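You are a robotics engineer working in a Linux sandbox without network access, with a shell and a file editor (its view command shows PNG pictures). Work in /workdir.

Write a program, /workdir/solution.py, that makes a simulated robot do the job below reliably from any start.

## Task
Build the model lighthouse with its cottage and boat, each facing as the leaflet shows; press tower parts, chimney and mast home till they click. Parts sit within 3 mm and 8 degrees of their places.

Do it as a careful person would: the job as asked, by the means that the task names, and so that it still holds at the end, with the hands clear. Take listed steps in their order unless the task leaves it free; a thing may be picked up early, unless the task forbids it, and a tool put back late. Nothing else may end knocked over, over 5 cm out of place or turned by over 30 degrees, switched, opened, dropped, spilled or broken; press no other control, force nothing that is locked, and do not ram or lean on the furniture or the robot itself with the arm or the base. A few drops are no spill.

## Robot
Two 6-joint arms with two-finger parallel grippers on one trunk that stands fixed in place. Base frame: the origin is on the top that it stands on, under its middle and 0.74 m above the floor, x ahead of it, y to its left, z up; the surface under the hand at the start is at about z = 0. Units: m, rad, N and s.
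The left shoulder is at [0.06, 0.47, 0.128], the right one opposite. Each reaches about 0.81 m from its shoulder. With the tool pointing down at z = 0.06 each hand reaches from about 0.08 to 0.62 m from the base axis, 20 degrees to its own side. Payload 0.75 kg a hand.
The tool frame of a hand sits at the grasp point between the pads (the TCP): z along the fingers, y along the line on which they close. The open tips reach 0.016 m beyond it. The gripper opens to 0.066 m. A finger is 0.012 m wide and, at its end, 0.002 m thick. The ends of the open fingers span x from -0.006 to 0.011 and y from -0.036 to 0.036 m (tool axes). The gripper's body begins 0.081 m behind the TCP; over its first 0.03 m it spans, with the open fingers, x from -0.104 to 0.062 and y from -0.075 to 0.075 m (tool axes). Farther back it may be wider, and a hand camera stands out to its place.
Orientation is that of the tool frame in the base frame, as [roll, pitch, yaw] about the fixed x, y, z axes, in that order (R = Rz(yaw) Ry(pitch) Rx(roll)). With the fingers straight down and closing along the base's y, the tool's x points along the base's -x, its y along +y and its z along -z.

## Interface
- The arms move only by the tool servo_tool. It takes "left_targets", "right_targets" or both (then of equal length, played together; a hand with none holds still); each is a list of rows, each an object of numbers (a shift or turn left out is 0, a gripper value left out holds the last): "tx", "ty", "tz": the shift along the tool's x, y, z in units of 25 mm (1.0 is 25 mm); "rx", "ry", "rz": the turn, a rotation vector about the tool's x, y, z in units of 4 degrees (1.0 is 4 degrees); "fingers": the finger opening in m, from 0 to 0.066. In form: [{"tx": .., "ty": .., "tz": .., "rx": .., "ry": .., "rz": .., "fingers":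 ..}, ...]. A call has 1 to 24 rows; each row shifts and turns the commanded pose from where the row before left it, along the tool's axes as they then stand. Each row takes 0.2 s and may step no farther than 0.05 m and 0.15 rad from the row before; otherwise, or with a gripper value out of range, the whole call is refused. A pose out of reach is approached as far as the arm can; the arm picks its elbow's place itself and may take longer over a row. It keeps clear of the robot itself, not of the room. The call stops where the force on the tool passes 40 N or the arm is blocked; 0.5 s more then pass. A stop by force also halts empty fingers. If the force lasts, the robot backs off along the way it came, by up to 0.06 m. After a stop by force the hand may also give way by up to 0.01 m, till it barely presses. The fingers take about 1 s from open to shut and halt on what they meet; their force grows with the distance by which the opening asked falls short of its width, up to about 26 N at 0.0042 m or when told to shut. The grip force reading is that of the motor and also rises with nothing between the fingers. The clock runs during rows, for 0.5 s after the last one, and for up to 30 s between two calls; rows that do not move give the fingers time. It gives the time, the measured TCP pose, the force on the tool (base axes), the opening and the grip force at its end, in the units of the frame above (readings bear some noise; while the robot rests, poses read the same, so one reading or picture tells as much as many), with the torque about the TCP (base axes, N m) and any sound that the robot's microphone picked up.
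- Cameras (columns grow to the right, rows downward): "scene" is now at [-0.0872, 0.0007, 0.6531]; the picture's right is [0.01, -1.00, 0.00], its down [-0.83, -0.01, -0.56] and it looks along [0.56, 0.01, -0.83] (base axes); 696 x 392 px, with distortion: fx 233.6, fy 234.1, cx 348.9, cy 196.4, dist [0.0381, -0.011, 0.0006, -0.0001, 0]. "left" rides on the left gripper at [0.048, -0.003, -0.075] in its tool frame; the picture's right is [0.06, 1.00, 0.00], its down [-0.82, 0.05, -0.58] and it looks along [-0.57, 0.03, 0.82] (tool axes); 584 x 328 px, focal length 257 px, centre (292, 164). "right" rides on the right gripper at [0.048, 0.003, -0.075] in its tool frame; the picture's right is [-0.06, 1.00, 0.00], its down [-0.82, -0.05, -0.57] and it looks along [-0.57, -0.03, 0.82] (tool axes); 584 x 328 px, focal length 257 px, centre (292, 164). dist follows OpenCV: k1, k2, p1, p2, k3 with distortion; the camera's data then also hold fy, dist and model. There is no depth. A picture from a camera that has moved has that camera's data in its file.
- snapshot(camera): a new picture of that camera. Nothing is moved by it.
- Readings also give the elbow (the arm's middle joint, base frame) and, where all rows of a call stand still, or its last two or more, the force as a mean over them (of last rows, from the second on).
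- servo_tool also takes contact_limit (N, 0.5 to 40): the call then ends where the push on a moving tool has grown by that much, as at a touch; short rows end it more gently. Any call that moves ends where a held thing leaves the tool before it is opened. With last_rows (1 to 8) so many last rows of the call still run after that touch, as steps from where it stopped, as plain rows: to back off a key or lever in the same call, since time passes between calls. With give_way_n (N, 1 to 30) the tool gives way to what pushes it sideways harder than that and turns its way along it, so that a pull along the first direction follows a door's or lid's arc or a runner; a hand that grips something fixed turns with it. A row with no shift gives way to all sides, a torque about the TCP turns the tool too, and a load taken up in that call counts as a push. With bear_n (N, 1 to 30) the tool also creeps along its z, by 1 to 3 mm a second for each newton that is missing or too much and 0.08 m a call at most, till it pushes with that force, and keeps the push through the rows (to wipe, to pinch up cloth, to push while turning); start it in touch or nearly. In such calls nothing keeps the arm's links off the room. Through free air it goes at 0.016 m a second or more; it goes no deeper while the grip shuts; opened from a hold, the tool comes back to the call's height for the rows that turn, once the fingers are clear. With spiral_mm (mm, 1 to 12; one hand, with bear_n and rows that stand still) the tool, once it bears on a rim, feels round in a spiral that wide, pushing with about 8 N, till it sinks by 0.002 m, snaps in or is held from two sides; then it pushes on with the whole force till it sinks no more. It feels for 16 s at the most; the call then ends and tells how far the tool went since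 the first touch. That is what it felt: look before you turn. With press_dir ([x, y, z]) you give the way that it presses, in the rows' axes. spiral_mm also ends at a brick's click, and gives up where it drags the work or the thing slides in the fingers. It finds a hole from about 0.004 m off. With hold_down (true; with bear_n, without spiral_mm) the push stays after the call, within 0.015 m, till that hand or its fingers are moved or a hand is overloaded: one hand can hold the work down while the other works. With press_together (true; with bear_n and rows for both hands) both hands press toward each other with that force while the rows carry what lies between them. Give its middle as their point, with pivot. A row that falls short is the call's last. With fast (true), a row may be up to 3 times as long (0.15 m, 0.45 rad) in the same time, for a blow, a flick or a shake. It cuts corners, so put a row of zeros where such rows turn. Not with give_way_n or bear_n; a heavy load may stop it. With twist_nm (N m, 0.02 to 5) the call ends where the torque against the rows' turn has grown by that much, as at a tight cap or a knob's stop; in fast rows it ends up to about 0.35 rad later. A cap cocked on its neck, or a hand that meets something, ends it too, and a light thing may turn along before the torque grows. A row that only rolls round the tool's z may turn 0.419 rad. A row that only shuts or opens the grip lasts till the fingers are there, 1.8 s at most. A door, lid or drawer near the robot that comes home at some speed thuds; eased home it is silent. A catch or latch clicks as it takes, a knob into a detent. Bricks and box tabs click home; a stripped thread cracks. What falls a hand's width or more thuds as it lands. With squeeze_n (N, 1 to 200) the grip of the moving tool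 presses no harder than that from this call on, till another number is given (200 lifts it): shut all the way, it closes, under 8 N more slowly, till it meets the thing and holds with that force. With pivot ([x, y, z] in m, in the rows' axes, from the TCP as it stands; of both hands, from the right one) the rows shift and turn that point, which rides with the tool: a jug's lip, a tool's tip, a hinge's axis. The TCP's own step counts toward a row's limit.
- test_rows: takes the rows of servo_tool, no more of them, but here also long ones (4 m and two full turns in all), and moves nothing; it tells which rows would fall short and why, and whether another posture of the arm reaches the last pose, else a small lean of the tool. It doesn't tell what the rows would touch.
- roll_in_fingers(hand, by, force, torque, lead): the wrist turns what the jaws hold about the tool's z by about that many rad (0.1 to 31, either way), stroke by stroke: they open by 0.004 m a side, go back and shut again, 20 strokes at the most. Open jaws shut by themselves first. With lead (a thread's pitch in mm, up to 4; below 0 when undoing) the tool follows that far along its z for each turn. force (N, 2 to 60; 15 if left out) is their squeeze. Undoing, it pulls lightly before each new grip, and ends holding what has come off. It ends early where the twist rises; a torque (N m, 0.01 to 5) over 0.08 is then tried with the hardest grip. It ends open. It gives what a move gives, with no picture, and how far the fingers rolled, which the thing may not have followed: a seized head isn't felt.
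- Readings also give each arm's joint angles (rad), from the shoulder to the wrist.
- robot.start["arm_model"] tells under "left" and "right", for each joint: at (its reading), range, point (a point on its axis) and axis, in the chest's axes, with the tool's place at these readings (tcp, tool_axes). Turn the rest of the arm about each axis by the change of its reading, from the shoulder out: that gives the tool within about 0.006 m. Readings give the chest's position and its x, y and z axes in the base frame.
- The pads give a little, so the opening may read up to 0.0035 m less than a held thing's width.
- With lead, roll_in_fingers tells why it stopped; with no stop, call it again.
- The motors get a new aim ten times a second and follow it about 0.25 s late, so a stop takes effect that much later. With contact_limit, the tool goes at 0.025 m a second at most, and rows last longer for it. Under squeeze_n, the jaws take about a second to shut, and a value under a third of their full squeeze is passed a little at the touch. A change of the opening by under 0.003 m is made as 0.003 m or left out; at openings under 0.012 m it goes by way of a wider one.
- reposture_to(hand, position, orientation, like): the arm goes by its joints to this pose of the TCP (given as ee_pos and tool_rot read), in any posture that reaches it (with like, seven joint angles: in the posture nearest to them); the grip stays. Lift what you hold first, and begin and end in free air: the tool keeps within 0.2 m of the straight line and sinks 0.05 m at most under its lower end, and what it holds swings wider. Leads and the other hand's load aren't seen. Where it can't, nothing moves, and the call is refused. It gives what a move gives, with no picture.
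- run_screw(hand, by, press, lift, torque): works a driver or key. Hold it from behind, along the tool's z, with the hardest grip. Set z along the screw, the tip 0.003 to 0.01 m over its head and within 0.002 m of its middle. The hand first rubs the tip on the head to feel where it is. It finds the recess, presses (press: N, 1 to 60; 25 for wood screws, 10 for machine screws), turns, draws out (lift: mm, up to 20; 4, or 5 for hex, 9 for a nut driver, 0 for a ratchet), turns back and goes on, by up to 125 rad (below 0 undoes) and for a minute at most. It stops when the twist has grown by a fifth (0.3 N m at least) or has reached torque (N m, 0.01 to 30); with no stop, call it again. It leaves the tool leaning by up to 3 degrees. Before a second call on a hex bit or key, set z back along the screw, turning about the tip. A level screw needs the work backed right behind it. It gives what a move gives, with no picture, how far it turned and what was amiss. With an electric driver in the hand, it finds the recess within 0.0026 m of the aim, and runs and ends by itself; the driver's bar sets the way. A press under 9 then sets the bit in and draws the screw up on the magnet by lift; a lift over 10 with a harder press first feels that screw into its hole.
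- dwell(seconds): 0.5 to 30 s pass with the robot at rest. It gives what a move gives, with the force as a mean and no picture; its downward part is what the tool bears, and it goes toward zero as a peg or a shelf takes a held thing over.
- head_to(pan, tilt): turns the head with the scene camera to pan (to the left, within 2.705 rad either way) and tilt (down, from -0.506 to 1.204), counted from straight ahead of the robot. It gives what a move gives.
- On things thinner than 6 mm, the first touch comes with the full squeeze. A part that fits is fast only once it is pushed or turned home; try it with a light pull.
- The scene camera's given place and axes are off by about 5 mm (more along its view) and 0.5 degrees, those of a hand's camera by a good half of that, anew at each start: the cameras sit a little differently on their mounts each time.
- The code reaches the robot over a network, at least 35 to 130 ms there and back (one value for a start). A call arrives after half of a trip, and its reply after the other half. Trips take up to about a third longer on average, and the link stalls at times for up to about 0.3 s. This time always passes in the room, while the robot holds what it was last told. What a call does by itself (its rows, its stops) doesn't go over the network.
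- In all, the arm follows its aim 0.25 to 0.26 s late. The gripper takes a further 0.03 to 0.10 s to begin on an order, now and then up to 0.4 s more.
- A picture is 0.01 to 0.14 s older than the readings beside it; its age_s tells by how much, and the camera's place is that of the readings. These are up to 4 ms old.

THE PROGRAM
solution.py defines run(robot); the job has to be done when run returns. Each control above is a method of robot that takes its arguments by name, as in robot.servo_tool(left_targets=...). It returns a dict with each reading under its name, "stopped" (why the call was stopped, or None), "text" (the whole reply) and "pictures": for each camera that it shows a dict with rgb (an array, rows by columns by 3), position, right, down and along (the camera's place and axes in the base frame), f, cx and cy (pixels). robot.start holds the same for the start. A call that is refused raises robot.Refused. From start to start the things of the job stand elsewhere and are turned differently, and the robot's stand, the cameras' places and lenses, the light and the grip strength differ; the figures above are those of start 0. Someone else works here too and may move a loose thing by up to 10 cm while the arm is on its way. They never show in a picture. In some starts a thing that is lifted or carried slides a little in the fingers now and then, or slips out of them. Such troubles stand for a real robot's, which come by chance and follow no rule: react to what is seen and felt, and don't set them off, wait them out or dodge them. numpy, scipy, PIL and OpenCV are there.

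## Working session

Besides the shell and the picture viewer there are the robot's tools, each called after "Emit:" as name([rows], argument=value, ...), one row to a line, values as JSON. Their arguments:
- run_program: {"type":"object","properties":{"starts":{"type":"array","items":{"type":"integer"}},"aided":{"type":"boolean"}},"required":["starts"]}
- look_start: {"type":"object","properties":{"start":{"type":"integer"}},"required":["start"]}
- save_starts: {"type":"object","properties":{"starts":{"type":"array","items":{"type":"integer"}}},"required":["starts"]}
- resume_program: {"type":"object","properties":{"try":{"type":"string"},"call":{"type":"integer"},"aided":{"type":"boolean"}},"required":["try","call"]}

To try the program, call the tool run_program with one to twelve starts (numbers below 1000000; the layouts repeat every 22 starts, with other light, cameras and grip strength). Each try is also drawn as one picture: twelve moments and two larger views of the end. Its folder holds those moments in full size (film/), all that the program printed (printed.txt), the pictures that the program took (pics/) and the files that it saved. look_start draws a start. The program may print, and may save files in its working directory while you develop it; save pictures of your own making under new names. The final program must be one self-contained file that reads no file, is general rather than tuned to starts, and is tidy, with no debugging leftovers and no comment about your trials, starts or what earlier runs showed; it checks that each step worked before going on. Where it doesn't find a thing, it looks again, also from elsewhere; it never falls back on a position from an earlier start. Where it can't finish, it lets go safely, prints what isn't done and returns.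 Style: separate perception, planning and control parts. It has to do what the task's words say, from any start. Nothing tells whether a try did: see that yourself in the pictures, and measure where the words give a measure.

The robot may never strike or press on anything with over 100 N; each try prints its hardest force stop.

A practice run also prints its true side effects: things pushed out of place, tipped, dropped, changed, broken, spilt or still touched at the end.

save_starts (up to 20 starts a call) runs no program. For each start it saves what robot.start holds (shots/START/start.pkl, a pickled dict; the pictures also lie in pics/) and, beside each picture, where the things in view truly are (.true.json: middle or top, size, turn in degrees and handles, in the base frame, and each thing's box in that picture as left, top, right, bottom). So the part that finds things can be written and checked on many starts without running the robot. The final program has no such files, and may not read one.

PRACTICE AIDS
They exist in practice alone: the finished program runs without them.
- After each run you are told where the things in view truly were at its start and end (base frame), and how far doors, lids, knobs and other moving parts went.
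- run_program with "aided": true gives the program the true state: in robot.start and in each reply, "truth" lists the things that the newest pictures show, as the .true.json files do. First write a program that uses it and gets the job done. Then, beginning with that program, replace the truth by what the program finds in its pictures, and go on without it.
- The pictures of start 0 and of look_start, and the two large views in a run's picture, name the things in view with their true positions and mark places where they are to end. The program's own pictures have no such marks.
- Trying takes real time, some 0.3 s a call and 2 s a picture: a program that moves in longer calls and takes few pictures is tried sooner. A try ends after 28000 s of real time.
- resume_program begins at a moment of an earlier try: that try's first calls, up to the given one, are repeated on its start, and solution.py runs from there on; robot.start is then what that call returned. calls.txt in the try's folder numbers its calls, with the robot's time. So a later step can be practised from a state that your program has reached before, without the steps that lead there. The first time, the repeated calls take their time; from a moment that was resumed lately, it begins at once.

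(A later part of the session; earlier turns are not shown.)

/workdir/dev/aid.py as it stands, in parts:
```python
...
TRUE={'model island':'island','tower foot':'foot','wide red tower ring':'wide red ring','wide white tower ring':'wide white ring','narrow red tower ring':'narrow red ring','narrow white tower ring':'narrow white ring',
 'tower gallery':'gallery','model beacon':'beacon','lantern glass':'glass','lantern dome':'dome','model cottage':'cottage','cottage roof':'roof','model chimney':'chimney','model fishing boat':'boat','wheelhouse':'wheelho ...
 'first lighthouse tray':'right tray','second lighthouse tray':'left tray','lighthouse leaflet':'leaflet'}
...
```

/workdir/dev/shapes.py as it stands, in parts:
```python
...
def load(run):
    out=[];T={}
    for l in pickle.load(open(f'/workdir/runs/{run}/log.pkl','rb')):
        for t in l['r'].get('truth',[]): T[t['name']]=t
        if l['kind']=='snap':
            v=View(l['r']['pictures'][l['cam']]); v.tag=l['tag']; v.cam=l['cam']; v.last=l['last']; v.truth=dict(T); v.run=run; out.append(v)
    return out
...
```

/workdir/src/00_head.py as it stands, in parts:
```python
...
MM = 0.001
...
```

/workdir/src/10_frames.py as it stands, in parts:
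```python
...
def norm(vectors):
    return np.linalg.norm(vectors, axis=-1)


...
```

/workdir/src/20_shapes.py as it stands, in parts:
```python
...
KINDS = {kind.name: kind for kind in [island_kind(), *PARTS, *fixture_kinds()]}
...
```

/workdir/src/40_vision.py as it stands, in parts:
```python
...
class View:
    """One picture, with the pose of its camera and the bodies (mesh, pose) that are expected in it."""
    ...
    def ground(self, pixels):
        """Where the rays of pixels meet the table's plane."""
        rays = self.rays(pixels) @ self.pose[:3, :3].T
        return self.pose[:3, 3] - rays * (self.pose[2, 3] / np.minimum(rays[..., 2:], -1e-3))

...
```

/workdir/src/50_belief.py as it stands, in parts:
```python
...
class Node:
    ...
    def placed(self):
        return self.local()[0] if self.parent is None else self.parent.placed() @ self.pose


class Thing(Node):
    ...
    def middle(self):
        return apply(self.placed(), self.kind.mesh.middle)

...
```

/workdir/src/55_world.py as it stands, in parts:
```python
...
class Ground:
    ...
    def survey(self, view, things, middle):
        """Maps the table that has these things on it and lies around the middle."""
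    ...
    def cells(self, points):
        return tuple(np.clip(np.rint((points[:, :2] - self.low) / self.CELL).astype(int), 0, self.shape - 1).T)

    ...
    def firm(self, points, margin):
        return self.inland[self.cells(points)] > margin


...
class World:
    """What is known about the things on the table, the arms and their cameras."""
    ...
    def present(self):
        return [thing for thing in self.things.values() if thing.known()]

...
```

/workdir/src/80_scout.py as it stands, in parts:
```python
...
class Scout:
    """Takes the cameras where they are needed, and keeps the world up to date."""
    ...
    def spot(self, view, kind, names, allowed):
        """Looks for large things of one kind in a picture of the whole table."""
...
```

```bash
cd /workdir; cat src/70_arm.py src/80_scout.py
```

```text
# ======================================================================================
# Control: one arm
# ======================================================================================

ROW_SHIFT, ROW_TURN = 0.025, 4 * DEG
LAG_RISING = np.array([3, -8, 0, 8, 7, 8]) * 0.001    # by so much the command leads a joint whose angle grows
LAG_FALLING = np.array([-3, -31, -12, -8, -7, -8]) * 0.001
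LAG_RESTING = (LAG_RISING + LAG_FALLING) / 2
SHOULDER_SLACK = (-0.024, -0.009)    # a shoulder whose command leads it by anything between these stays put
SHOULDER_BLOCKED = 0.012             # one that lags by more than this bears on something


class Arm:
    """Moves one soft arm, keeping track of the pose that it has been told to take."""

    def __init__(self, robot, world, side):
        self.robot, self.world, self.side, self.tool = robot, world, side, world.tools[side]
        self.command = reading(robot.start, side)
        self.aim = self.tool.joints    # where the joints are meant to be
        self.reply = robot.start

    def digest(self, reply):
        for side in SIDES:
            self.world.tools[side].note(joints_in(reply, side))
            self.world.openings[side] = reply[side + "_opening"]
        self.reply = self.world.hear(reply)
        if reply["stopped"]:
            self.command, self.aim = reading(reply, self.side), self.tool.joints
            raise Trouble(reply["stopped"])

    def send(self, commands, fingers=None):
        """Plays commanded joint angles as rows."""
        poses = [self.command]
        for pose in forward(self.side, np.array(commands)):
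            last, step = poses[-1], difference(pose, poses[-1])
            count = int(max(norm(step[:3]) / 0.048, norm(step[3:]) / 0.145)) + 1
            poses += [nudge(last, step * share) for share in np.arange(1, count + 1) / count]
        for first in range(0, len(poses) - 1, 24):
            batch = poses[first:first + 25]
            steps = [difference(inverse(last) @ pose, np.eye(4)) / np.repeat([ROW_SHIFT, ROW_TURN], 3) for last, pose in zip(batch, batch[1:])]
            rows = [dict(zip(("tx", "ty", "tz", "rx", "ry", "rz"), step.tolist())) for step in steps]
            if fingers is not None:
                rows[0]["fingers"] = float(np.clip(fingers, 0, WIDE_OPEN))
            reply = self.robot.servo_tool(**{self.side + "_targets": rows})
            self.command = batch[-1]
            self.digest(reply)
            if norm(difference(self.command, reading(reply, self.side)) / np.repeat([0.06, 0.4], 3)) > 1:
                self.command, self.aim = reading(reply, self.side), self.tool.joints
                self.sync(self.aim + LAG_RESTING)
                raise Trouble(f"the {self.side} arm is held back")

    def sync(self, command):
        """Sets the command outright by the robot's own joint move, as rows only ever add to it."""
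        pose = forward(self.side, command)
        try:
            reply = self.robot.reposture_to(hand=self.side, position=pose[:3, 3].tolist(), like=np.insert(command, 2, 0).tolist(),
                                            orientation=Rotation.from_matrix(pose[:3, :3]).as_euler("xyz").tolist())
        except self.robot.Refused:
            return
        self.command = pose
        self.digest(reply)

    def commanded(self):
        joints = backward(self.side, self.command)
        return joints if np.abs(joints - self.tool.joints).max() < 0.6 else self.tool.joints

    def sweep(self, start, end, pace, eased=False):
        """Commands along the straight line between two sets of joint angles, at most a pace apart."""
        if not np.isfinite(end).all():
            raise Trouble(f"the {self.side} arm can't reach so far")
        count = 1
        while True:
            shares = np.linspace(0, 1, count + 1)
            line = start + (end - start) * (shares - eased * np.sin(2 * np.pi * shares) / 9)[:, None]
            poses = forward(self.side, line)
            steps = np.array([difference(after, before) for before, after in zip(poses, poses[1:])])
            excess = max(norm(steps[:, :3]).max() / pace, norm(steps[:, 3:]).max() / min(6 * pace, 0.14))
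            if excess <= 1:
                return list(line[1:])
            count = max(count + 1, int(count * excess))

    def follow(self, path, pace=0.04):
        """Moves through sets of joint angles, leading each joint by what its friction will hold back."""
        commands, start = [self.commanded()], self.tool.joints
        for end in path:
            lag = np.where(np.abs(end - start) < 0.002, commands[-1] - start, np.where(end > start, LAG_RISING, LAG_FALLING))
            commands += self.sweep(commands[-1], start + lag, 0.03)
            commands += self.sweep(start + lag, end + lag, pace, eased=True)
            start = end
        self.aim = start
        self.send(commands[1:])

    def travel(self, goal):
        """Goes to these joint angles round whatever is in the way."""
        if not np.isfinite(goal).all():
            raise Trouble(f"the {self.side} arm can't reach so far")
        self.follow(plan_path(self.world, self.side, goal))
        self.sync(self.commanded())

    def creep(self, aim):
        """A short step that also makes up for most of the error left by the last."""
        command = self.commanded() + aim - self.aim + 0.6 * (self.aim - self.tool.joints)
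        way = aim[1] - self.tool.joints[1]
        if abs(way) > 0.003:
            command[1] = max(command[1], aim[1] + SHOULDER_SLACK[1]) if way > 0 else min(command[1], aim[1] + SHOULDER_SLACK[0])
        self.aim = aim
        self.command_to(command)
        if command[1] - self.tool.joints[1] > SHOULDER_BLOCKED:
            raise Trouble(f"something is in the way of the {self.side} hand")

    def command_to(self, command):
        self.send(self.sweep(self.commanded(), command, 0.005))

    def relax(self):
        """Stops pushing, and stays where it is."""
        self.aim = self.tool.joints
        self.command_to(self.aim + LAG_RESTING)

    def force(self):
        return norm(np.array(self.reply[self.side + "_contact_force"]))

    def error(self):
        """How far the fingertips are from where they are meant to be."""
        return apply(self.tool.placed(), PAD / 2) - apply(self.tool.at(self.aim), PAD / 2)

    def grip(self, opening):
        self.send([self.commanded()] * 2, fingers=opening)

    def shoot(self):
        return self.world.take(self.world.hear(self.robot.snapshot(camera=self.side))["pictures"][self.side], self.side)


class Stroke:
    """Lowers and lifts the tool by the shoulder, whose lag tells the force, while the waist and the wrist steer it sideways."""

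    STEERING = [0, 1, 3, 4]
    BREAKAWAY = 0.006    # beyond the lag at which the shoulder comes to rest
    SWAY = np.array([0, 0, 0, 0, 0.010, 0])    # enough to rock a small piece under the fingertips

    def __init__(self, arm):
        self.arm, self.stay = arm, arm.commanded()

    def matrix(self):
        return jacobian(self.arm.side, self.arm.tool.joints)[:3]

    def landing(self, point, height):
        """Where the shoulder takes a point of the tool when it lowers it to a height."""
        way = self.matrix()[:, 1]
        return (point + way * (height - point[2]) / way[2])[:2]

    def steer(self, shift):
        self.stay[self.STEERING] += np.linalg.pinv(self.matrix()[:, self.STEERING]) @ shift

    def send(self, lag, brace=0):
        command = self.stay + brace
        command[1] = self.arm.tool.joints[1] + lag
        self.arm.aim = self.arm.tool.joints
        self.arm.command_to(command)

    def push(self, force, borne, sway=0):
        """Sinks by a little, or pushes with this force. The other joints are braced for the force that is borne."""
        per_newton = yielding(self.arm.side, self.arm.tool.joints, -UP)
        self.send(LAG_RISING[1] + self.BREAKAWAY + force * per_newton[1], borne * per_newton + sway * self.SWAY)

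    def lift(self, effort):
        self.send(LAG_FALLING[1] - effort * self.BREAKAWAY)
# ======================================================================================
# Control: looking around
# ======================================================================================

HEAD_POSES = ((0, 0.9), (0.3, 0.75), (-0.3, 0.75), (0, 1.15), (0, 0.55))    # pan and tilt
SEARCH_PLACES = ((0.62, 0.25), (0.65, 0.05), (0.42, 0.3), (0.38, 0.05), (0.42, -0.3), (0.62, -0.3), (0.65, -0.1),
                 (0.5, 0.5), (0.25, 0.2), (0.25, -0.2), (0.5, -0.5))
STANDINGS = ((0.2, spread(1.5 * MM, 3 * DEG)), (1, spread(3 * MM, 7 * DEG)), (1, spread(6 * MM, 18 * DEG)))    # share of the peg's height, doubt
FACING_EVIDENCE = 800    # in pixels times log odds
PARKED = np.array([0.0, -0.25, 1.55, 0, 1.3, 0])


def oblique_and_new(target, shots, slant=35 * DEG, fronts=np.zeros((1, 3))):
    """Rates lines of sight: best are those at a slant, well apart from the earlier shots' and against the fronts."""
    earlier = np.reshape([shot.sight(target) for shot in shots], (-1, 3))

    def merit(sights):
        apart = np.arccos(np.clip(sights @ earlier.T, -1, 1)).min(1, initial=1.2)
        return 3 * apart - ((np.arccos(-sights[:, 2]) - slant) / (18 * DEG)) ** 2 + 9 * np.maximum(-sights @ fronts.T, 0).mean(1)
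    return merit


class Scout:
    """Takes the cameras where they are needed, and keeps the world up to date."""

    def __init__(self, robot, world, arms):
        self.robot, self.world, self.arms = robot, world, arms
        self.blanks = {kind: [] for kind in PARTS}    # places where a close look didn't find a part

    def park(self, side):
        if np.abs(self.arms[side].tool.joints - PARKED).max() > 0.15:
            self.arms[side].travel(PARKED)

    def call(self, side):
        """Gives an arm the table to itself."""
        if not self.world.held(OTHER[side]):
            self.park(OTHER[side])
        return self.arms[side]

    def overview(self, pan, tilt):
        self.world.hear(self.robot.head_to(pan=pan, tilt=tilt))
        return View(self.world.hear(self.robot.snapshot(camera="scene"))["pictures"]["scene"])

    def spot(self, view, kind, names, allowed):
        """Looks for large things of one kind in a picture of the whole table."""
        world = self.world
        for guess in [] if all(map(world.knows, names)) else guess_places(world, [view], kind, [np.eye(4)], allowed, len(names) + 1):
            wanted = [name for name in names if not world.knows(name)]
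            if wanted and guess.score > 0.38 and not taken(world, kind, guess.pose):
                world.put(wanted[0], kind, guess.pose, resting_doubt(kind, guess.pose, 10 * MM, 1.5 * DEG))
        return all(map(world.knows, names))

    def survey_table(self):
        """Finds the leaflet's stand, gets the arms out of the picture, and finds the island, the trays and any clutter."""
        world = self.world
        for pose in HEAD_POSES:
            if world.knows("leaflet") or self.spot(self.overview(*pose), KINDS["leaflet"], ["leaflet"], lambda places: places[:, 0] < 0.45):
                break
        for side in SIDES:
            self.park(side)
        for pose in HEAD_POSES:
            view = self.overview(*pose)
            if self.spot(view, KINDS["island"], ["island"], in_workspace):
                world.ground.survey(view, world.present(), world.things["island"].middle())
                complete = self.spot(view, KINDS["tray"], ["first tray", "second tray"], lambda places: world.ground.firm(places, 0.08))
                world.ground.survey(view, world.present(), world.things["island"].middle())
                if complete:
                    return
        if not world.knows("island"):
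            raise Trouble("the island isn't to be seen")

    def look(self, arm, things, shifted=()):
        """Takes a picture and fits things in it, in this order; shifted tells how far some may have been shifted."""
        shot = arm.shoot()
        for thing in dict.fromkeys(things):
            self.world.sight(shot, thing, dict(shifted).get(thing))
        return shot

    def visit(self, sides, target, distance, merit):
        """Takes a hand's camera to a view of a target; gives the arm, or None."""
        plan = plan_view(self.world, [side for side in sides if not self.world.held(side)], target, distance, merit)
        if plan is None:
            return None
        arm = self.call(plan[0])
        if self.world.openings[arm.side] < WIDE_OPEN - 0.004:
            arm.grip(WIDE_OPEN)
        with suppress(Trouble):
            arm.travel(plan[1])
            return arm
        return None

    def survey_kit(self):
        """Looks at the island and the trays with both hands, which also shows where the hands truly are."""
        self.find_fixtures()
        fixtures, shots = [thing for thing in self.world.present() if thing.kind.name in ("island", "tray")], []
        for side in SIDES:
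            for thing in fixtures:
                if thing.kind.name == "island" or thing.placed()[1, 3] * SHOULDER[side][1] > 0:
                    target, earlier = thing.placed()[:3, 3], []
                    for _ in range(2):
                        arm = self.visit([side], target, 0.16 + 0.85 * thing.kind.mesh.radius, oblique_and_new(target, earlier))
                        if arm is not None:
                            earlier.append(self.look(arm, [thing] + [other for other in fixtures if other is not thing]))
                    shots += earlier
        for thing in fixtures:
            thing.lost = not any(shot.qualities.get(thing.name, 0) > 0.6 for shot in shots)
            if thing.lost:
                raise Trouble(f"the {thing.name} isn't where it seemed to be")
        return shots

    def landmarks(self, place, but=None):
        """The known things around a place by which a camera can tell where it is, the island first."""
        things = [thing for thing in self.world.near(place, 0.13) if thing is not but and thing.kind.name != "leaflet"]
        return [self.world.things["island"]] + things[:7]

    def audit(self, shot):
        """Gives the things that matter which a shot should show, but doesn't. Loose ones are lost, fitted ones suspect."""
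        gone = [thing for thing in shot.absent if thing.parent is None or (thing.home and not thing.kind.clicks)]
        for thing in gone:
            thing.lost, thing.suspect, thing.home = not thing.home, thing.home, False
        return [thing for thing in gone if thing.kind.on or thing.kind.large]

    def possible(self, kind, places):
        """Whether a part is worth looking for at these places."""
        blanks = np.reshape(self.blanks[kind], (-1, 1, 3))
        reach = np.min([norm((places - SHOULDER[side])[:, :2]) for side in SIDES], 0)
        return self.world.ground.firm(places, 0) & (reach > 0.22) & (norm((places - blanks)[..., :2]) > 0.02).all(0)

    def take_stock(self):
        """Finds all parts; those that aren't clear from afar get a closer look."""
        world = self.world
        for thing, score in identify(world, world.views(self.survey_kit()), first_rests, self.possible, (0.55, 0.4)).items():
            if score < 0.55:
                self.examine(thing)
        self.search(first_rests)
        for thing in world.present():
            if thing.kind.stand and thing.upright():
                place = thing.placed()[:3, 3] * (1, 1, 0)
                world.put(thing.kind.stand, KINDS[thing.kind.stand], frame(place + UP * world.floor(place[None])), spread(MM, DEG), thing)

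    def examine(self, thing):
        """Looks at a loose piece from close by till it is clear how it lies and faces, or that it isn't there."""
        world, kind, shots, fronts, place = self.world, thing.kind, [], np.zeros((1, 3)), thing.middle()
        thing.faced = False
        for _ in range(6):
            arm = self.visit(SIDES, place, 0.15, oblique_and_new(place, shots, 40 * DEG, fronts))
            if arm is None:
                break
            shots.append(self.look(arm, self.landmarks(place, thing)))
            if len(shots) <= 2:
                score = recognise(world, world.views(shots), thing, place)
                if thing.lost or (len(shots) == 1 and (score < 0.6 or not thing.upright())):
                    continue
            elif thing.lost:
                break
            if kind.facings > 1 and thing.upright():
                poses, scores = facings(world, world.views(shots), thing)
                likely = poses[scores > -FACING_EVIDENCE]
                thing.pose, fronts = poses[scores.argmax()], -likely[:, :3, 1]
                thing.faced = (likely[:, :3, 0] @ thing.pose[:3, 0]).min() > np.cos(12 * DEG)
            if (world.sight(shots[-1], thing) or 0) > GOOD_FIT and (thing.faced or kind.facings == 1 or not thing.upright()):
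                break
        thing.lost |= not shots
        thing.examined = not thing.lost
        if thing.lost:
            self.blanks[kind].append(place)

    def inspect(self, thing):
        """Looks from two sides how a piece stands at its place. It is lost if it isn't there."""
        world, shots, place = self.world, [], self.world.own_seat(thing)[:3, 3]
        if world.clicked(thing):
            return world.reseat(thing, 0, STANDINGS[0][1])
        thing.lost, thing.suspect, thing.home = True, False, False
        for _ in range(2):
            arm = self.visit(SIDES, place, 0.17, oblique_and_new(place, shots, 60 * DEG))
            if arm is None:
                break
            shots.append(self.look(arm, self.landmarks(place)))
            for height, doubt in STANDINGS if thing.lost else ():
                world.reseat(thing, height * thing.kind.depth * MM, doubt)
                thing.lost = (world.sight(shots[-1], thing) or 0) < GOOD_FIT
                if not thing.lost:
                    break
            else:
                world.sight(shots[-1], thing) if thing.known() else None
        if any(shot.qualities.get(thing.name, 1) < 0.5 for shot in shots):
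            reconsider(world, world.views(shots), thing)
        thing.examined = not thing.lost

    def accept(self, thing):
        """Enters that a piece sits in its place."""
        world, support = self.world, self.world.things[thing.kind.on]
        play = (0.15 * DEG, 0.15 * DEG, 1.5 * DEG) if thing.kind.clicks else (0.3 * DEG, 0.3 * DEG, 3 * DEG)
        world.belief.measure(thing, support, world.own_seat(thing), np.linalg.inv(spread(0.3 * MM, play)))
        thing.home, thing.suspect = True, False

    def review(self):
        """Looks again at the pieces that no click holds. Those that have left their places become suspect."""
        world = self.world
        for root in [kind for kind in PARTS if kind.on == "island" and not kind.clicks]:
            things = [thing for thing in world.fitted() if stack(thing.kind)[0] is root and not thing.kind.clicks]
            place = things[-1].middle()
            arm = self.visit(SIDES, place, 0.19, oblique_and_new(place, [], 50 * DEG))
            if arm is not None:
                shot = self.look(arm, self.landmarks(place) + things, dict.fromkeys(things, STANDINGS[1][1]))
                for thing in things:
                    if thing in shot.absent or not world.sits(thing):
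                        thing.home, thing.suspect = False, True

    def search(self, resting):
        """Looks for the missing parts: around the places where they were last seen, and then all over the table."""
        world, shots, lasts, visits = self.world, [], {}, Counter()
        places = [np.array([x, y, 0]) for x, y in SEARCH_PLACES]
        while places:
            missing = [kind for kind in PARTS if not world.knows(kind.name)]
            if not missing:
                return
            for kind in missing:
                if kind.name in world.things and not self.blanks[kind]:
                    lasts.setdefault(kind, world.things[kind.name].middle() * (1, 1, 0))
            kind = min(missing, key=lambda kind: visits[kind] + 3 * (kind not in lasts))
            places.sort(key=lambda place: norm(place - lasts.get(kind, place)))
            target = lasts[kind] if kind in lasts and visits[kind] < 3 else places.pop(0)
            visits[kind] += 1
            arm = self.visit(SIDES, target, 0.26, oblique_and_new(target, shots[-2:], 25 * DEG))
            if arm is not None:
                shots.append(self.look(arm, self.landmarks(target)))
                self.audit(shots[-1])
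                self.find_fixtures()
                thresholds = (0.5, 0.2) if len(shots) > 1 else (0.6,)
                for thing in identify(world, world.views(shots[-2:]), resting, self.possible, thresholds):
                    self.examine(thing)

    def find_fixtures(self):
        """Finds the island and the trays again if any of them has been moved."""
        moved = [thing for thing in self.world.things.values() if thing.lost and thing.kind.large]
        if moved:
            self.survey_table()
        for thing in moved:
            target, shots = thing.middle(), []
            for _ in range(2 * thing.known()):
                arm = self.visit(SIDES, target, 0.3, oblique_and_new(target, shots))
                if arm is not None:
                    shots.append(self.look(arm, [thing] + self.landmarks(target)))
            if not thing.known():
                del self.world.things[thing.name]

    def find_missing(self):
        self.find_fixtures()
        for _ in range(2):
            self.blanks = {kind: [] for kind in PARTS}
            self.search(rests)
        for kind in PARTS:
            if not self.world.knows(kind.name):
                raise GiveUp(f"the {kind.name} isn't to be found")
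```

```bash
cd /workdir; cat src/85_hands.py src/90_job.py
```

```text
# ======================================================================================
# Control: picking, fitting and pressing
# ======================================================================================

SLIPS = ((3 * MM, 7 * DEG), (7 * MM, 18 * DEG))    # so far a piece may have slid and turned in the fingers
EMPTY = 0.0015    # fingers that shut to this opening hold nothing
TOUCH = 9         # the greatest force for trying a piece on its peg
TWISTS = np.array([0, 3, -3, 0]) * DEG    # for the tries with a piece whose turn is hard to see
ALOFT = 0.12      # from this height on, a small push from the side undoes the joints of the tower


def untried(misses):
    """Where a peg most likely is, from where it is thought to be, after it has been missed at these places."""
    places = np.mgrid[-4:4.1:0.25, -4:4.1:0.25].reshape(2, -1).T * MM
    nearness = np.exp(-(norm(places - np.reshape(misses, (-1, 1, 2))) / (1.3 * MM)) ** 2)
    return places[(np.log(1 - 0.7 * nearness).sum(0) - 0.5 * (norm(places) / (1.5 * MM)) ** 2).argmax()]


class Handler:
    """Carries out one move."""

    HARDEST = 30      # under more force the pads slide
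    HOVER = 3 * MM    # from this height the fingers take their last look

    def __init__(self, scout, move):
        self.scout, self.world, self.move = scout, scout.world, move
        self.arm, self.thing = scout.arms[move.side], move.thing
        self.width = None     # the opening when the piece was gripped
        self.close = False    # the fingers are down among the things

    def holding(self):
        return self.thing.parent is self.arm.tool

    def opening(self):
        return self.world.openings[self.arm.side]

    def joints(self, tool, shift=0):
        joints = self.arm.tool.joints_for(shifted(tool, shift))
        if not np.isfinite(joints).all():
            raise Trouble(f"the {self.arm.side} arm can't reach so far")
        return joints

    def glide(self, tool, start, end, steps):
        """Creeps along a line of shifts from a pose that may change as more becomes known."""
        self.close = True
        for shift in np.linspace(start, end, steps + 1)[1:]:
            self.arm.creep(self.joints(tool(), shift))

    def draw_back(self, fitting):
        arm = self.arm
        start = arm.tool.at(arm.aim)
        over, clear = approach(self.thing.kind, start, fitting)
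        if np.isfinite([arm.tool.joints_for(shifted(start, shift)) for shift in (over, clear)]).all():
            self.glide(lambda: start, 0 * over, over, 4)
            arm.follow([self.joints(start, clear)], 0.012)
        else:
            arm.follow([arm.aim - (0, 0.08, 0, 0, 0, 0)], 0.008)
        self.close = False

    def watch(self, things, shifted_by):
        """Takes a look, making sure that the loose things around are still where they were."""
        shot = self.scout.look(self.arm, things, shifted_by)
        for thing in self.scout.audit(shot):
            raise Trouble(f"the {thing.name} isn't where it was")
        return shot

    def watch_resting(self):
        thing = self.thing
        self.watch(self.scout.landmarks(thing.middle(), thing) + [thing], {thing: resting_doubt(thing.kind, thing.placed(), 4 * MM, 8 * DEG)})

    def slip_doubt(self, shift, angle):
        """The covariance of the piece if it has slid, mostly up or down, and turned about the line between the pads."""
        across = self.arm.tool.placed()[:3, 1]
        ahead = unit(np.cross(across, UP))
        carry = lever(-self.thing.placed()[:3, :3] @ self.move.hold.contact) @ np.kron(np.eye(2), np.c_[ahead, across, np.cross(ahead, across)])
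        return carry @ spread(shift * np.array([0.45, 0.1, 1]), angle * np.array([0.25, 1, 0.25])) @ carry.T

    def watch_held(self, others=(), shifted_by=()):
        """Looks at how the fingers have the piece, and at other things."""
        thing = self.thing
        if abs(self.opening() - self.width) > 2.5 * MM:
            raise Trouble(f"the fingers no longer hold the {thing.name} properly")
        self.world.loosen(thing, spread(0.15 * MM, 0.25 * DEG))
        shot = self.watch([thing, *others], {thing: self.slip_doubt(*SLIPS[0]), **dict(shifted_by)})
        if shot.qualities.get(thing.name, 1) < GOOD_FIT and (self.world.sight(shot, thing, self.slip_doubt(*SLIPS[1])) or 0) < thing.faintest:
            raise Trouble(f"the {thing.name} doesn't show where the fingers should have it")

    def grasp_pose(self):
        return self.thing.placed() @ self.move.hold.tool

    def grasp(self):
        arm, thing = self.scout.call(self.move.side), self.thing
        thing.pose = self.move.source if thing.parent is None else inverse(thing.parent.placed()) @ self.move.source
        over, clear = approach(thing.kind, self.grasp_pose(), False)
        arm.grip(opening_for(self.move.hold.width))
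        arm.travel(self.joints(self.grasp_pose(), clear))
        for start, end, steps in ((clear, (clear + over) / 2, 2), ((clear + over) / 2, over, 3), (over, self.HOVER * UP, 4)):
            self.watch_resting()
            self.glide(self.grasp_pose, start, end, steps)
        self.watch_resting()
        self.close_in()

    def close_in(self):
        """Brings the open fingers the last bit to the piece, and shuts them."""
        arm, thing, hold = self.arm, self.thing, self.move.hold
        for enough in np.array([1.2, 1.4, 1.8, 2.2, 2.8, 3.5, 5.5]) * MM:
            arm.creep(self.joints(self.grasp_pose()))
            if norm(arm.error()) < enough:
                break
        else:
            raise Trouble(f"the fingers don't get down to the {thing.name}")
        arm.grip(0)
        self.width, thing.examined = self.opening(), False
        if not max(hold.width - 0.004 if hold.exact else 0.005, EMPTY) < self.width < hold.width + 0.003:
            raise Trouble(f"the fingers don't get hold of the {thing.name}")
        self.take_hold()

    def lift(self):
        self.draw_back(self.thing.kind.rise > self.thing.kind.depth)
        self.watch_held()

    def take_hold(self):
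        """Enters that the piece has been drawn between the pads and now rides with the tool."""
        world, thing, tool, hold = self.world, self.thing, self.arm.tool, self.move.hold
        centre, across, pose = tool.placed()[:3, 3], tool.placed()[:3, 1], thing.placed()
        noise = spread(0.5 * MM, (1.5 if hold.exact else 15) * DEG)
        noise[:3, :3] += np.outer(across, across) * (2 * MM) ** 2
        world.belief.attach(thing, tool, noise)
        if hold.exact:
            row = np.r_[across, np.cross(pose[:3, :3] @ hold.contact, across)]
            middle = shifted(pose, across * ((centre - apply(pose, hold.contact)) @ across))
            world.belief.measure(thing, tool, middle, np.outer(row, row) / (0.3 * MM) ** 2)

    def let_go(self, fitting):
        """Opens the fingers, leaving the piece in its seat or on the ground."""
        arm, thing = self.arm, self.thing
        if fitting:
            self.world.reseat(thing, 0, spread(0.8 * MM, 1.5 * DEG))
        else:
            self.world.belief.attach(thing, None, spread(0.5 * MM, DEG))
        thing.suspect = fitting
        arm.grip(opening_for(self.move.hold.width, fitting))

    def back_off(self):
        """Gets clear after trouble. A piece that is no longer between the fingers is lost."""
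        arm, thing = self.arm, self.thing
        arm.relax()
        if self.holding() and (thing.home or self.world.clicked(thing) or self.world.on_peg(thing)):
            self.let_go(True)
        elif self.holding():
            arm.grip(0)
            if self.opening() < EMPTY:
                self.world.belief.attach(thing, None, spread(MM, DEG))
                thing.lost, thing.suspect = True, self.move.final and norm(self.world.misfit(thing)[:2]) < 0.03
        elif self.close:
            arm.grip(max(opening_for(self.move.hold.width), self.opening()))
        if self.close:
            self.draw_back(True)

    def lower(self, stroke, point, aim, done, most=TOUCH):
        """Lowers a point of the piece onto an aim, and on till done or till it stands firmly on something."""
        force = 0
        for _ in range(20):
            before = point()
            if done() or force > most:
                break
            if before[2] > aim[2] + 0.7 * MM and force <= 3:
                stroke.steer(0.5 * np.r_[aim[:2] - stroke.landing(before, aim[2]), 0])
            stroke.push(force, max(force - 3, 0))
            force = force + 3 if point()[2] > before[2] - 0.7 * MM else max(force - 3, 0)

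    def set_down(self):
        """Puts the piece on the table or a tray."""
        arm, thing, target, hold = self.arm, self.thing, self.move.target, self.move.hold

        def tool():
            pose = target @ (inverse(thing.pose) if hold.exact else hold.tool)
            lowest = apply(pose @ thing.pose, thing.kind.mesh.hull)[:, 2].min()
            return shifted(pose, UP * (self.world.floor(target[None, :3, 3])[0] - lowest))

        over, clear = approach(thing.kind, tool(), False)
        arm.travel(self.joints(tool(), clear))
        self.scout.look(arm, [thing] + self.scout.landmarks(target[:3, 3], thing), {thing: self.slip_doubt(*SLIPS[0])})
        self.glide(tool, clear, over, 4)
        self.glide(tool, over, 6 * MM * UP, 3)

        def point():
            return (arm.tool.placed() - tool())[:3, 3]

        self.lower(Stroke(arm), point, np.zeros(3), lambda: point()[2] < -8 * MM)
        arm.relax()
        self.let_go(False)
        self.draw_back(False)

    def surroundings(self):
        """The island, what the piece goes onto and the other fitted pieces around."""
        below = [self.world.things[kind.name] for kind in stack(self.thing.kind)[-2::-1]]
        return [self.world.things["island"], *below[:3], *[other for other in self.world.near(self.thing.middle(), 0.1) if other.home][:3]]

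    def watch_fit(self):
        island = self.world.things["island"]
        self.watch_held(self.surroundings(), {island: resting_doubt(island.kind, island.placed(), 3 * MM, 1.5 * DEG)})

    def miss(self):
        return self.world.misfit(self.thing)[:3]

    def fit(self):
        """Takes the piece over its peg and tries it on, looking again after a few tries. A low piece is pressed in the same grip."""
        thing, world, kind, misses, twist = self.thing, self.world, self.thing.kind, [], 0
        seat, aloft = inverse(world.seat(kind)) @ self.move.target, world.seat(kind)[2, 3] > ALOFT

        def tool():
            return world.seat(kind) @ frame(rotation=turn(2, twist)) @ seat @ inverse(thing.pose)

        over, clear = approach(kind, tool(), True)
        hover = UP * (kind.depth + 6) * MM
        self.arm.travel(self.joints(tool(), clear))
        self.watch_fit()
        self.glide(tool, clear, over, 4)
        for twist in TWISTS * kind.lathed:
            self.watch_fit()
            self.glide(tool, over, hover, int(norm(over - hover) / (4 * MM)) + 1)
            self.watch_fit()
            if self.try_on(misses):
                return self.leave() if aloft else self.push_home()
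            self.arm.relax()
            self.glide(tool, hover, over, 2)
        raise Trouble(f"the {thing.name} doesn't go onto its peg")

    def try_on(self, misses):
        """Lowers the piece a few times, each time where its peg most likely is. Tells whether it has gone on."""
        world, thing, stroke, depth = self.world, self.thing, Stroke(self.arm), self.thing.kind.depth * MM

        def entered():
            return world.clicked(thing) or self.miss()[2] < depth - 3.3 * MM

        for _ in range(3):
            self.lower(stroke, self.miss, np.r_[untried(misses), depth], entered)
            if world.clicked(thing):
                return True
            misses.append(self.miss()[:2])
            self.watch_held()
            tilt = world.misfit(thing)[3:] * (1, 1, 0)
            if entered() and norm(tilt) < 8 * DEG:
                return True
            if norm(tilt) > 4 * DEG:    # it has tipped away from the peg
                misses.append(misses[-1] + 1.5 * MM * unit(np.cross(tilt, UP))[:2])
            stroke.steer(0.7 * np.r_[untried(misses) - self.miss()[:2], 0] * (not entered()))
            for effort in (1, 1, 2, 2, 3):
                if self.miss()[2] < depth + 2 * MM:
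                    stroke.lift(effort)
            if norm(tilt) > 4 * DEG:
                break
        return False

    def leave(self):
        self.let_go(True)
        self.draw_back(True)

    def push_home(self):
        self.press()
        self.arm.relax()
        self.leave()

    def press(self):
        """Pushes straight down, harder step by step till something clicks or slides. Gives the stroke."""
        world, stroke, start, clicks = self.world, Stroke(self.arm), self.miss(), self.world.clicks
        stroke.stay, last = self.arm.tool.joints + LAG_RESTING, start
        with suppress(Trouble):
            for force in range(3, (self.HARDEST if self.thing.kind.clicks else TOUCH) + 1, 3):
                for _ in range(4):
                    if world.clicked(self.thing) or world.clicks > clicks or self.arm.force() > 37:
                        return stroke
                    stroke.push(force, force + 1, (-1) ** force * (self.thing.kind.wobbly and force > 9))
                    now = self.miss()
                    sunk, aside, last = last[2] - now[2], (now - start) * (1, 1, 0), now
                    if now[2] < -4.5 * MM or (force > 15 and now[2] < -1.5 * MM and sunk > 1.2 * MM):
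                        return stroke
                    stroke.steer(-sunk * UP - 0.7 * unit(aside) * max(norm(aside) - 0.3 * MM, 0))
                    if norm(aside) < 1.2 * MM and sunk < 1.5 * MM:
                        break
        return stroke


class Presser(Handler):
    """Presses a piece that is on its peg home with the fingertips, which leave it free to find its way."""

    HARDEST, HOVER = 42, 10 * MM

    def close_in(self):
        self.arm.grip(self.move.hold.width)

    def miss(self):
        """How far the fingertips are beside the top of the piece, and how far over the height that it has when it is home."""
        contact = self.move.hold.contact
        top = np.r_[apply(self.thing.placed(), contact)[:2], apply(self.world.own_seat(self.thing), contact)[2]]
        return apply(self.arm.tool.placed() @ inverse(self.move.hold.tool), contact) - top

    def push_home(self):
        self.lower(Stroke(self.arm), self.miss, (self.world.misfit(self.thing)[2] + 2.5 * MM) * UP,
                   lambda: self.world.clicked(self.thing) or self.miss()[2] < -4.5 * MM, 3)
        self.press().lift(2)
        self.leave()
# ======================================================================================
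# Control: the job
# ======================================================================================

MOST_STEPS, MOST_PRESSES = 20, 20    # for one part


class Job:
    def __init__(self, robot):
        self.robot, self.world = robot, World(robot.start)
        self.arms = {side: Arm(robot, self.world, side) for side in SIDES}
        self.scout = Scout(robot, self.world, self.arms)
        self.handler, self.failed, self.steps = None, {kind: [] for kind in PARTS}, Counter()
        self.presses = Counter()    # how often each thing has been pressed again since it was put on
        self.weak = set()           # the things whose joints have been undone and shut again
        self.unheard = 0            # joints that wouldn't click, however they were pressed

    def pending(self):
        return [kind for kind in PARTS if kind not in [thing.kind for thing in self.world.fitted()]]

    def attempt(self, action, *arguments):
        """Tells whether an action worked, and gets clear if it didn't."""
        try:
            action(*arguments)
            return True
        except (Trouble, self.robot.Refused, np.linalg.LinAlgError) as trouble:
            print(f"Trying again: {trouble}")
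            if self.handler is not None:
                self.failed[self.handler.thing.kind].append(self.handler.move)
                with suppress(Trouble, self.robot.Refused):
                    self.handler.back_off()
            return False

    def prepare(self):
        for action in (self.brace, self.scout.survey_table, self.scout.take_stock):
            if not any(self.attempt(action) for _ in range(3)):
                raise GiveUp("the kit can't be made out")

    def brace(self):
        for arm in self.arms.values():
            arm.sync(arm.tool.joints + LAG_RESTING)

    def build(self):
        while self.pending():
            kind = self.pending()[0]
            self.step(kind)
            if kind not in self.pending():
                self.secure(self.world.things[kind.name])
            if not self.pending():
                self.attempt(self.scout.review)

    def step(self, kind):
        self.steps[kind] += 1
        if self.steps[kind] > MOST_STEPS:
            raise GiveUp(f"the {kind.name} can't be got into its place")
        self.attempt(self.advance, kind)

    def advance(self, kind):
        """Takes a part one move toward its place."""
        world, scout, handler = self.world, self.scout, self.handler
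        if handler is not None and handler.holding():
            scout.find_fixtures()
            return self.put_away()
        self.handler = None
        scout.find_fixtures()
        if kind.name in world.things and world.things[kind.name].suspect:
            scout.inspect(world.things[kind.name])
        scout.find_missing()
        thing = world.things[kind.name]
        settled = self.presses[thing] or not kind.clicks
        if thing.parent is not None and (world.clicked(thing) or (settled and world.sits(thing))):
            return scout.accept(thing)
        if world.covered(thing) or (world.on_peg(thing) and not self.presses[thing]):
            return self.press_again(thing)
        if thing.parent is None and not thing.examined and (kind.facings > 1 or not thing.upright() or self.steps[kind] > 1):
            scout.examine(thing)
            scout.find_missing()
        self.carry(thing)

    def carry(self, thing):
        self.world.clicks += min(self.world.undone(), 0)
        self.presses[thing] = 0
        thing.examined, thing.suspect = False, thing.parent is not None
        handler = self.handler = Handler(self.scout, plan_move(self.world, thing, self.failed[thing.kind]))
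        handler.grasp()
        handler.lift()
        if handler.move.final:
            handler.move = plan_onward(self.world, handler.move, True)
        handler.fit() if handler.move.final else handler.set_down()

    def press_again(self, thing):
        """Presses a piece that is on its peg, by turns on its top and in a grip."""
        self.handler, kind, ways = None, thing.kind, [(Handler, exact_holds)]
        self.scout.find_fixtures()
        if kind.top and not self.world.covered(thing):
            ways.insert((self.presses[thing] + kind.slippery) % 2, (Presser, top_holds))
        for handler, holds in ways:
            move = plan_press(self.world, thing, holds(kind), self.failed[kind])
            if move is not None:
                self.handler = handler(self.scout, move)
                self.handler.grasp()
                self.presses[thing] += 1
                return self.handler.push_home()
        self.presses[thing] += 1
        raise Trouble(f"no arm can get at the {thing.name} to press it")

    def secure(self, latest):
        """Presses fitted pieces again as long as a joint is undone. A piece clicks only when it is pressed itself."""
        world, turns, pops = self.world, Counter(), self.world.pops
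        fitted = sorted((thing for thing in world.fitted() if thing.kind.clicks),
                        key=lambda thing: (stack(thing.kind)[0] is not stack(latest.kind)[0], thing.kind is PARTS[0]))
        for _ in range(MOST_PRESSES):
            if world.pops > pops:
                turns, pops = Counter(), world.pops
            doubtful, undone = [thing for thing in fitted if (thing is latest or pops) and turns[thing] < 2], world.undone()
            if undone <= 0 or not doubtful:
                break
            thing = min(doubtful, key=lambda thing: (turns[thing], thing not in self.weak))
            turns[thing] += 1
            self.attempt(self.press_again, thing)
            self.scout.accept(thing)
            if world.undone() < undone and thing is not latest:
                self.weak.add(thing)
        self.unheard += max(world.undone(), 0)
        world.clicks, world.pops = world.clicks + max(world.undone(), 0), 0

    def wind_up(self):
        """Puts down what is still held, takes the hands away and tells what isn't done."""
        handler = self.handler
        if handler is not None and handler.holding() and not any(self.attempt(self.put_away) for _ in range(2)):
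            print(f"The {handler.thing.name} is still in the {handler.arm.side} hand.")
        self.handler = None
        for side in SIDES:
            if not self.world.held(side):
                self.attempt(self.scout.park, side)
        if self.unheard:
            print(f"Not done: {self.unheard} of the joints gave no click.")
        if self.pending():
            print("Not done: " + ", ".join(kind.name for kind in self.pending()) + ".")
        elif not self.unheard:
            print("The model is built.")

    def put_away(self):
        self.handler.move = plan_onward(self.world, self.handler.move, False)
        self.handler.set_down()


def run(robot):
    job = Job(robot)
    try:
        job.prepare()
        job.build()
    except GiveUp as reason:
        print(f"Giving up: {reason}.")
    finally:
        job.wind_up()
```

```bash
cd /workdir/dev; export OMP_NUM_THREADS=1 OPENBLAS_NUM_THREADS=1; cat lib.py | head -40; cat t69.py; ls ../cases | head -50; (ALL=1 timeout 560 python3 t16.py 0 1 2 3 4 5 6 7 8 9 10 > /tmp/p1.txt 2>&1 &  ALL=1 timeout 560 python3 t16.py 11 12 13 14 15 16 17 18 19 20 21 > /tmp/p2.txt 2>&1; wait); cat /tmp/p1.txt /tmp/p2.txt | sed 's/.*| cott/cott/' ; grep -c FAIL /tmp/p1.txt /tmp/p2.txt
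```

```text
"""loads src/*.py for offline work"""
import sys,glob,pickle,json,time,os
for _f in sorted(glob.glob('/workdir/src/*.py')): exec(compile(open(_f).read(),_f,'exec'))
exec(compile(open('/workdir/dev/aid.py').read(),'/workdir/dev/aid.py','exec'))
class Upk(pickle.Unpickler):
    def persistent_load(s,p):
        a,b=p.split(':'); return KINDS[b] if a=='kind' else None if a=='robot' else globals()[b]
def ck(run,n):
    f=min(glob.glob(f'/workdir/runs/{run}/ck*.pkl'),key=lambda f:abs(int(f[-8:-4])-n)); return Upk(open(f,'rb')).load()
def lean_of(T): return np.degrees(np.arctan2(-T[...,2,0],-T[...,2,2]))
def describe(st):
    out=''
    for ph in range(2):
        for side in SIDES:
            c=st.costs[side]; ok=np.isfinite(c)
            if ok.any(): i=c.argmin(); out+=' %s %s n%d best %.0f lean %d az %d%s;'%('chk' if ph else 'ik',side[0],ok.sum(),c[i],lean_of(st.tools[i]),np.degrees(heading(st.tools[i]))+180,'' if st.holds[st.hold[i]].exact else ' pinch')
        if not ph: st.check()
    return out
def plot(w,spots=(),name='/workdir/pics/a.png',s=700):
    g=w.ground; X,Y=np.mgrid[0.9:0.0:-1/s,0.75:-0.75:-1/s]; P=np.c_[X.ravel(),Y.ravel(),0*X.ravel()]
    im=np.where(g.firm(P,0)[:,None],np.where((g.room[g.cells(P)]==0)[:,None],(200,120,120),(200,220,240)),(90,90,90)).reshape(*X.shape,3).astype('u1')
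    px=lambda p:np.c_[(0.75-p[:,1])*s,(0.9-p[:,0])*s].astype('i4')
    for t in w.present(): cv2.polylines(im,[cv2.convexHull(px(apply(t.placed(),t.kind.mesh.hull)))],True,(0,0,0),1)
    for sh in SHOULDER.values():
        for r in(.65,.72): cv2.circle(im,tuple(px(sh[None])[0].tolist()),int(r*s),(0,160,0),1)
    for i,p in enumerate(spots): c=tuple(px(p[None])[0].tolist()); cv2.circle(im,c,3,(0,0,255),-1); cv2.putText(im,str(i),c,0,.4,(0,0,255),1)
    return im
exec(open('/workdir/dev/lib.py').read())
def cases():
    for f in sorted(glob.glob('/workdir/cases/scene_*.pkl')):
        st,log=pickle.load(open(f,'rb')); R=[r for n,k,r in log if r and n=='snapshot' and k['camera']=='scene']
        if len(R)>1: yield f[21:-4],R[1]['pictures']['scene'],[t for r in [st]+R for t in r.get('truth') or []]
    for a in sorted(os.listdir('/workdir/shots'),key=int):
        st=pickle.load(open(f'/workdir/shots/{a}/start.pkl','rb')); tr=json.load(open(glob.glob(f'/workdir/shots/{a}/**/*scene.true.json',recursive=True)[0])); yield a,st['pictures']['scene'],tr if isinstance(tr,list) else tr['things']
for i,(a,pic,tr) in enumerate(cases()):
    T={TRUE[t['name']]:t for t in tr if t['name'] in TRUE}; v=View(pic)
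    if 'island' not in T: continue
    m=np.array(T['island']['centre']); E=[table_edge(v,s,z*DEG,h) for s,z,h in(((.43,-.47,0),-90,.3),((m[0]+.07,0,0),0,.5),((.43,.47,0),90,.3))]
    print(a[-7:],' '.join('%.2f/%d'%(d,round(np.degrees(np.arctan2(o[1],o[0]))-z)) for (o,d),z in zip(E,(-90,0,90))),end='\n' if i%4==3 else ' | ')
032_start0.pkl
032_start10.pkl
032_start11.pkl
032_start4.pkl
032_start6.pkl
032_start7.pkl
032_start8.pkl
032_start9.pkl
scene_035_start8.pkl
scene_036_start8.pkl
scene_037_start12.pkl
scene_037_start13.pkl
scene_037_start14.pkl
scene_037_start15.pkl
scene_037_start16.pkl
scene_037_start17.pkl
scene_037_start18.pkl
scene_037_start19.pkl
scene_037_start20.pkl
scene_037_start21.pkl
scene_037_start4.pkl
scene_037_start9.pkl
scene_038_start1.pkl
scene_038_start15.pkl
scene_038_start2.pkl
scene_038_start20.pkl
scene_038_start3.pkl
scene_038_start31.pkl
scene_038_start35.pkl
scene_038_start39.pkl
scene_038_start4.pkl
scene_038_start40.pkl
scene_038_start5.pkl
scene_038_start6.pkl
cott L25 | roof L30 | chim LL20 | boat L45 | whee L50 | mast L25
cott L30 | roof L25 | chim LL40 25s | boat L25 | whee L30 | mast L25
cott L30 e0.70 | roof L35 | chim L50 | boat L55 e0.63 | whee L60 e0.61 r1.1 | mast L30
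cott L20 | roof L30 | chim L45 | boat LL50 45s | whee L50 e0.67 | mast L30
cott LR40 19s | roof lR40 16s | chim *LlL50 36s | boat LL'35 101s | whee LR25 | mast L30 e0.56
cott L30 | roof L30 | chim LL40 17s | boat L35 e0.63 | whee L45 | mast L25
cott L20 | roof L20 | chim L45 | boat L35 | whee L35 | mast L20
cott L25 | roof L25 | chim lL45 18s | boat L25 | whee L30 | mast L20
cott LL45 | roof L45 | chim L60 r1.2 | boat L-10 | whee L20 | mast L30
cott L35 | roof LL35 | chim lL45 16s | boat LR'40 19s | whee LR'35 26s | mast LR30 e0.56
cott LL30 | roof LL30 | chim lL45 20s | boat LL45 51s | whee L45 | mast L30
cott L25 | roof L35 | chim L55 r1.2 | boat L45 e0.66 | whee L50 e0.66 | mast L30
cott L30 | roof L30 | chim L60 r-1.5 | boat LL45 25s | whee L45 | mast L25
cott LR40 | roof LR45 | chim lR50 | boat LR'28 38s | whee LR25 | mast LR25
cott L35 | roof L30 | chim L60 r1.4 | boat LL40 38s | whee L45 | mast L25
cott LR35 | roof L55 e0.61 | chim lL45 16s | boat L'45 | whee L'45 e0.61 | mast L40
cott (53 e0.62)lR20 | roof L30 | chim L45 | boat LL40 42s | whee L40 | mast L30
cott LR30 | roof L55 e0.64 | chim lR40 | boat LR20 35s | whee L45 | mast L30 e0.62
cott L25 | roof L40 | chim L60 r-1.5 | boat L0 | whee L20 | mast L20
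cott L30 | roof L30 | chim (47 e0.65)lL40 14s | boat LL'30 30s | whee L'35 | mast L30
cott L35 | roof L35 | chim L60 r1.3 | boat LR'43 16s | whee LR'38 | mast LR55 e0.62
cott LL25 | roof L25 | chim lR45 15s | boat L30 | whee L30 | mast L25
/tmp/p1.txt:0
/tmp/p2.txt:0
```

```bash
cd /workdir/dev; export OMP_NUM_THREADS=1 OPENBLAS_NUM_THREADS=1; cat > t72.py <<'E'
exec(open('/workdir/dev/lib.py').read())
for f in sorted(glob.glob('/workdir/cases/scene_*.pkl'))[int(sys.argv[1])::2]:
    st,log=pickle.load(open(f,'rb')); R=[r for n,k,r in log if r and n=='snapshot' and k['camera']=='scene']
    if len(R)<2: continue
    tr=[t for r in [st]+R for t in r.get('truth') or []]
    T={TRUE[t['name']]:t for t in tr if t['name'] in TRUE}; w=World(st); S=Scout(None,w,None); out=f[21:-4]
    S.spot(View(R[0]['pictures']['scene']),KINDS['leaflet'],['leaflet'],lambda p:p[:,0]<.45)
    v=View(R[1]['pictures']['scene'])
    if S.spot(v,KINDS['island'],['island'],in_workspace):
        w.ground.survey(v,w.present(),w.things['island'].middle())
        S.spot(v,KINDS['tray'],['first tray','second tray'],lambda p:w.ground.firm(p,.08)); w.ground.survey(v,w.present(),w.things['island'].middle())
    for t in w.present():
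        c=[n for n in T if t.kind.name in n]
        out+=' %s %.0f'%(t.name[:6],min([norm((t.placed()[:3,3]-T[n]['centre'])[:2])/MM for n in c]+[999]))
    P=np.array([T[n]['centre'] for n in T if n in KINDS and KINDS[n].on]); out+=' minroom %.3f mininland %.3f'%(w.ground.room[w.ground.cells(P)].min(),w.ground.inland[w.ground.cells(P)].min())
    print(out,flush=True)
E
(python3 t72.py 0 >/tmp/a 2>&1 & python3 t72.py 1 > /tmp/b 2>&1; wait); cat /tmp/a /tmp/b
```

```text
037_start12 leafle 999 island 4 first  999 second 999 minroom 0.138 mininland 0.102
037_start14 leafle 999 island 12 first  999 second 999 minroom 0.119 mininland 0.104
037_start16 leafle 999 island 6 first  999 second 999 minroom 0.125 mininland 0.050
037_start18 leafle 999 island 13 first  999 second 999 minroom 0.124 mininland 0.115
037_start20 leafle 999 island 11 first  999 second 999 minroom 0.116 mininland 0.119
037_start4 leafle 999 island 11 first  999 second 999 minroom 0.123 mininland 0.051
038_start1 leafle 999 island 12 first  999 second 999 minroom 0.136 mininland 0.097
038_start2 leafle 999 island 14 first  999 second 999 minroom 0.117 mininland 0.132
038_start3 leafle 999 island 8 first  999 second 999 minroom 0.131 mininland 0.099
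038_start35 leafle 999 island 6 first  999 second 999 minroom 0.149 mininland 0.094
038_start4 leafle 999 island 11 first  999 second 999 minroom 0.120 mininland 0.052
038_start5 leafle 999 island 10 first  999 second 999 minroom 0.123 mininland 0.103
037_start13 leafle 999 island 10 first  999 second 999 minroom 0.150 mininland 0.096
037_start15 leafle 999 island 3 first  999 second 999 minroom 0.132 mininland 0.102
037_start17 leafle 999 island 12 first  999 second 999 minroom 0.081 mininland 0.079
037_start19 leafle 999 island 5 first  999 second 999 minroom 0.108 mininland 0.050
037_start21 leafle 999 island 11 first  999 second 999 minroom 0.098 mininland 0.073
037_start9 leafle 999 island 10 first  999 second 999 minroom 0.101 mininland 0.109
038_start15 leafle 999 island 3 first  999 second 999 minroom 0.132 mininland 0.102
038_start20 leafle 999 island 11 first  999 second 999 minroom 0.116 mininland 0.111
038_start31 leafle 999 island 10 first  999 second 999 minroom 0.124 mininland 0.092
038_start39 leafle 999 island 9 first  999 second 999 minroom 0.093 mininland 0.096
038_start40 leafle 999 island 13 first  999 second 999 minroom 0.134 mininland 0.116
038_start6 leafle 999 island 12 first  999 second 999 minroom 0.130 mininland 0.089
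```

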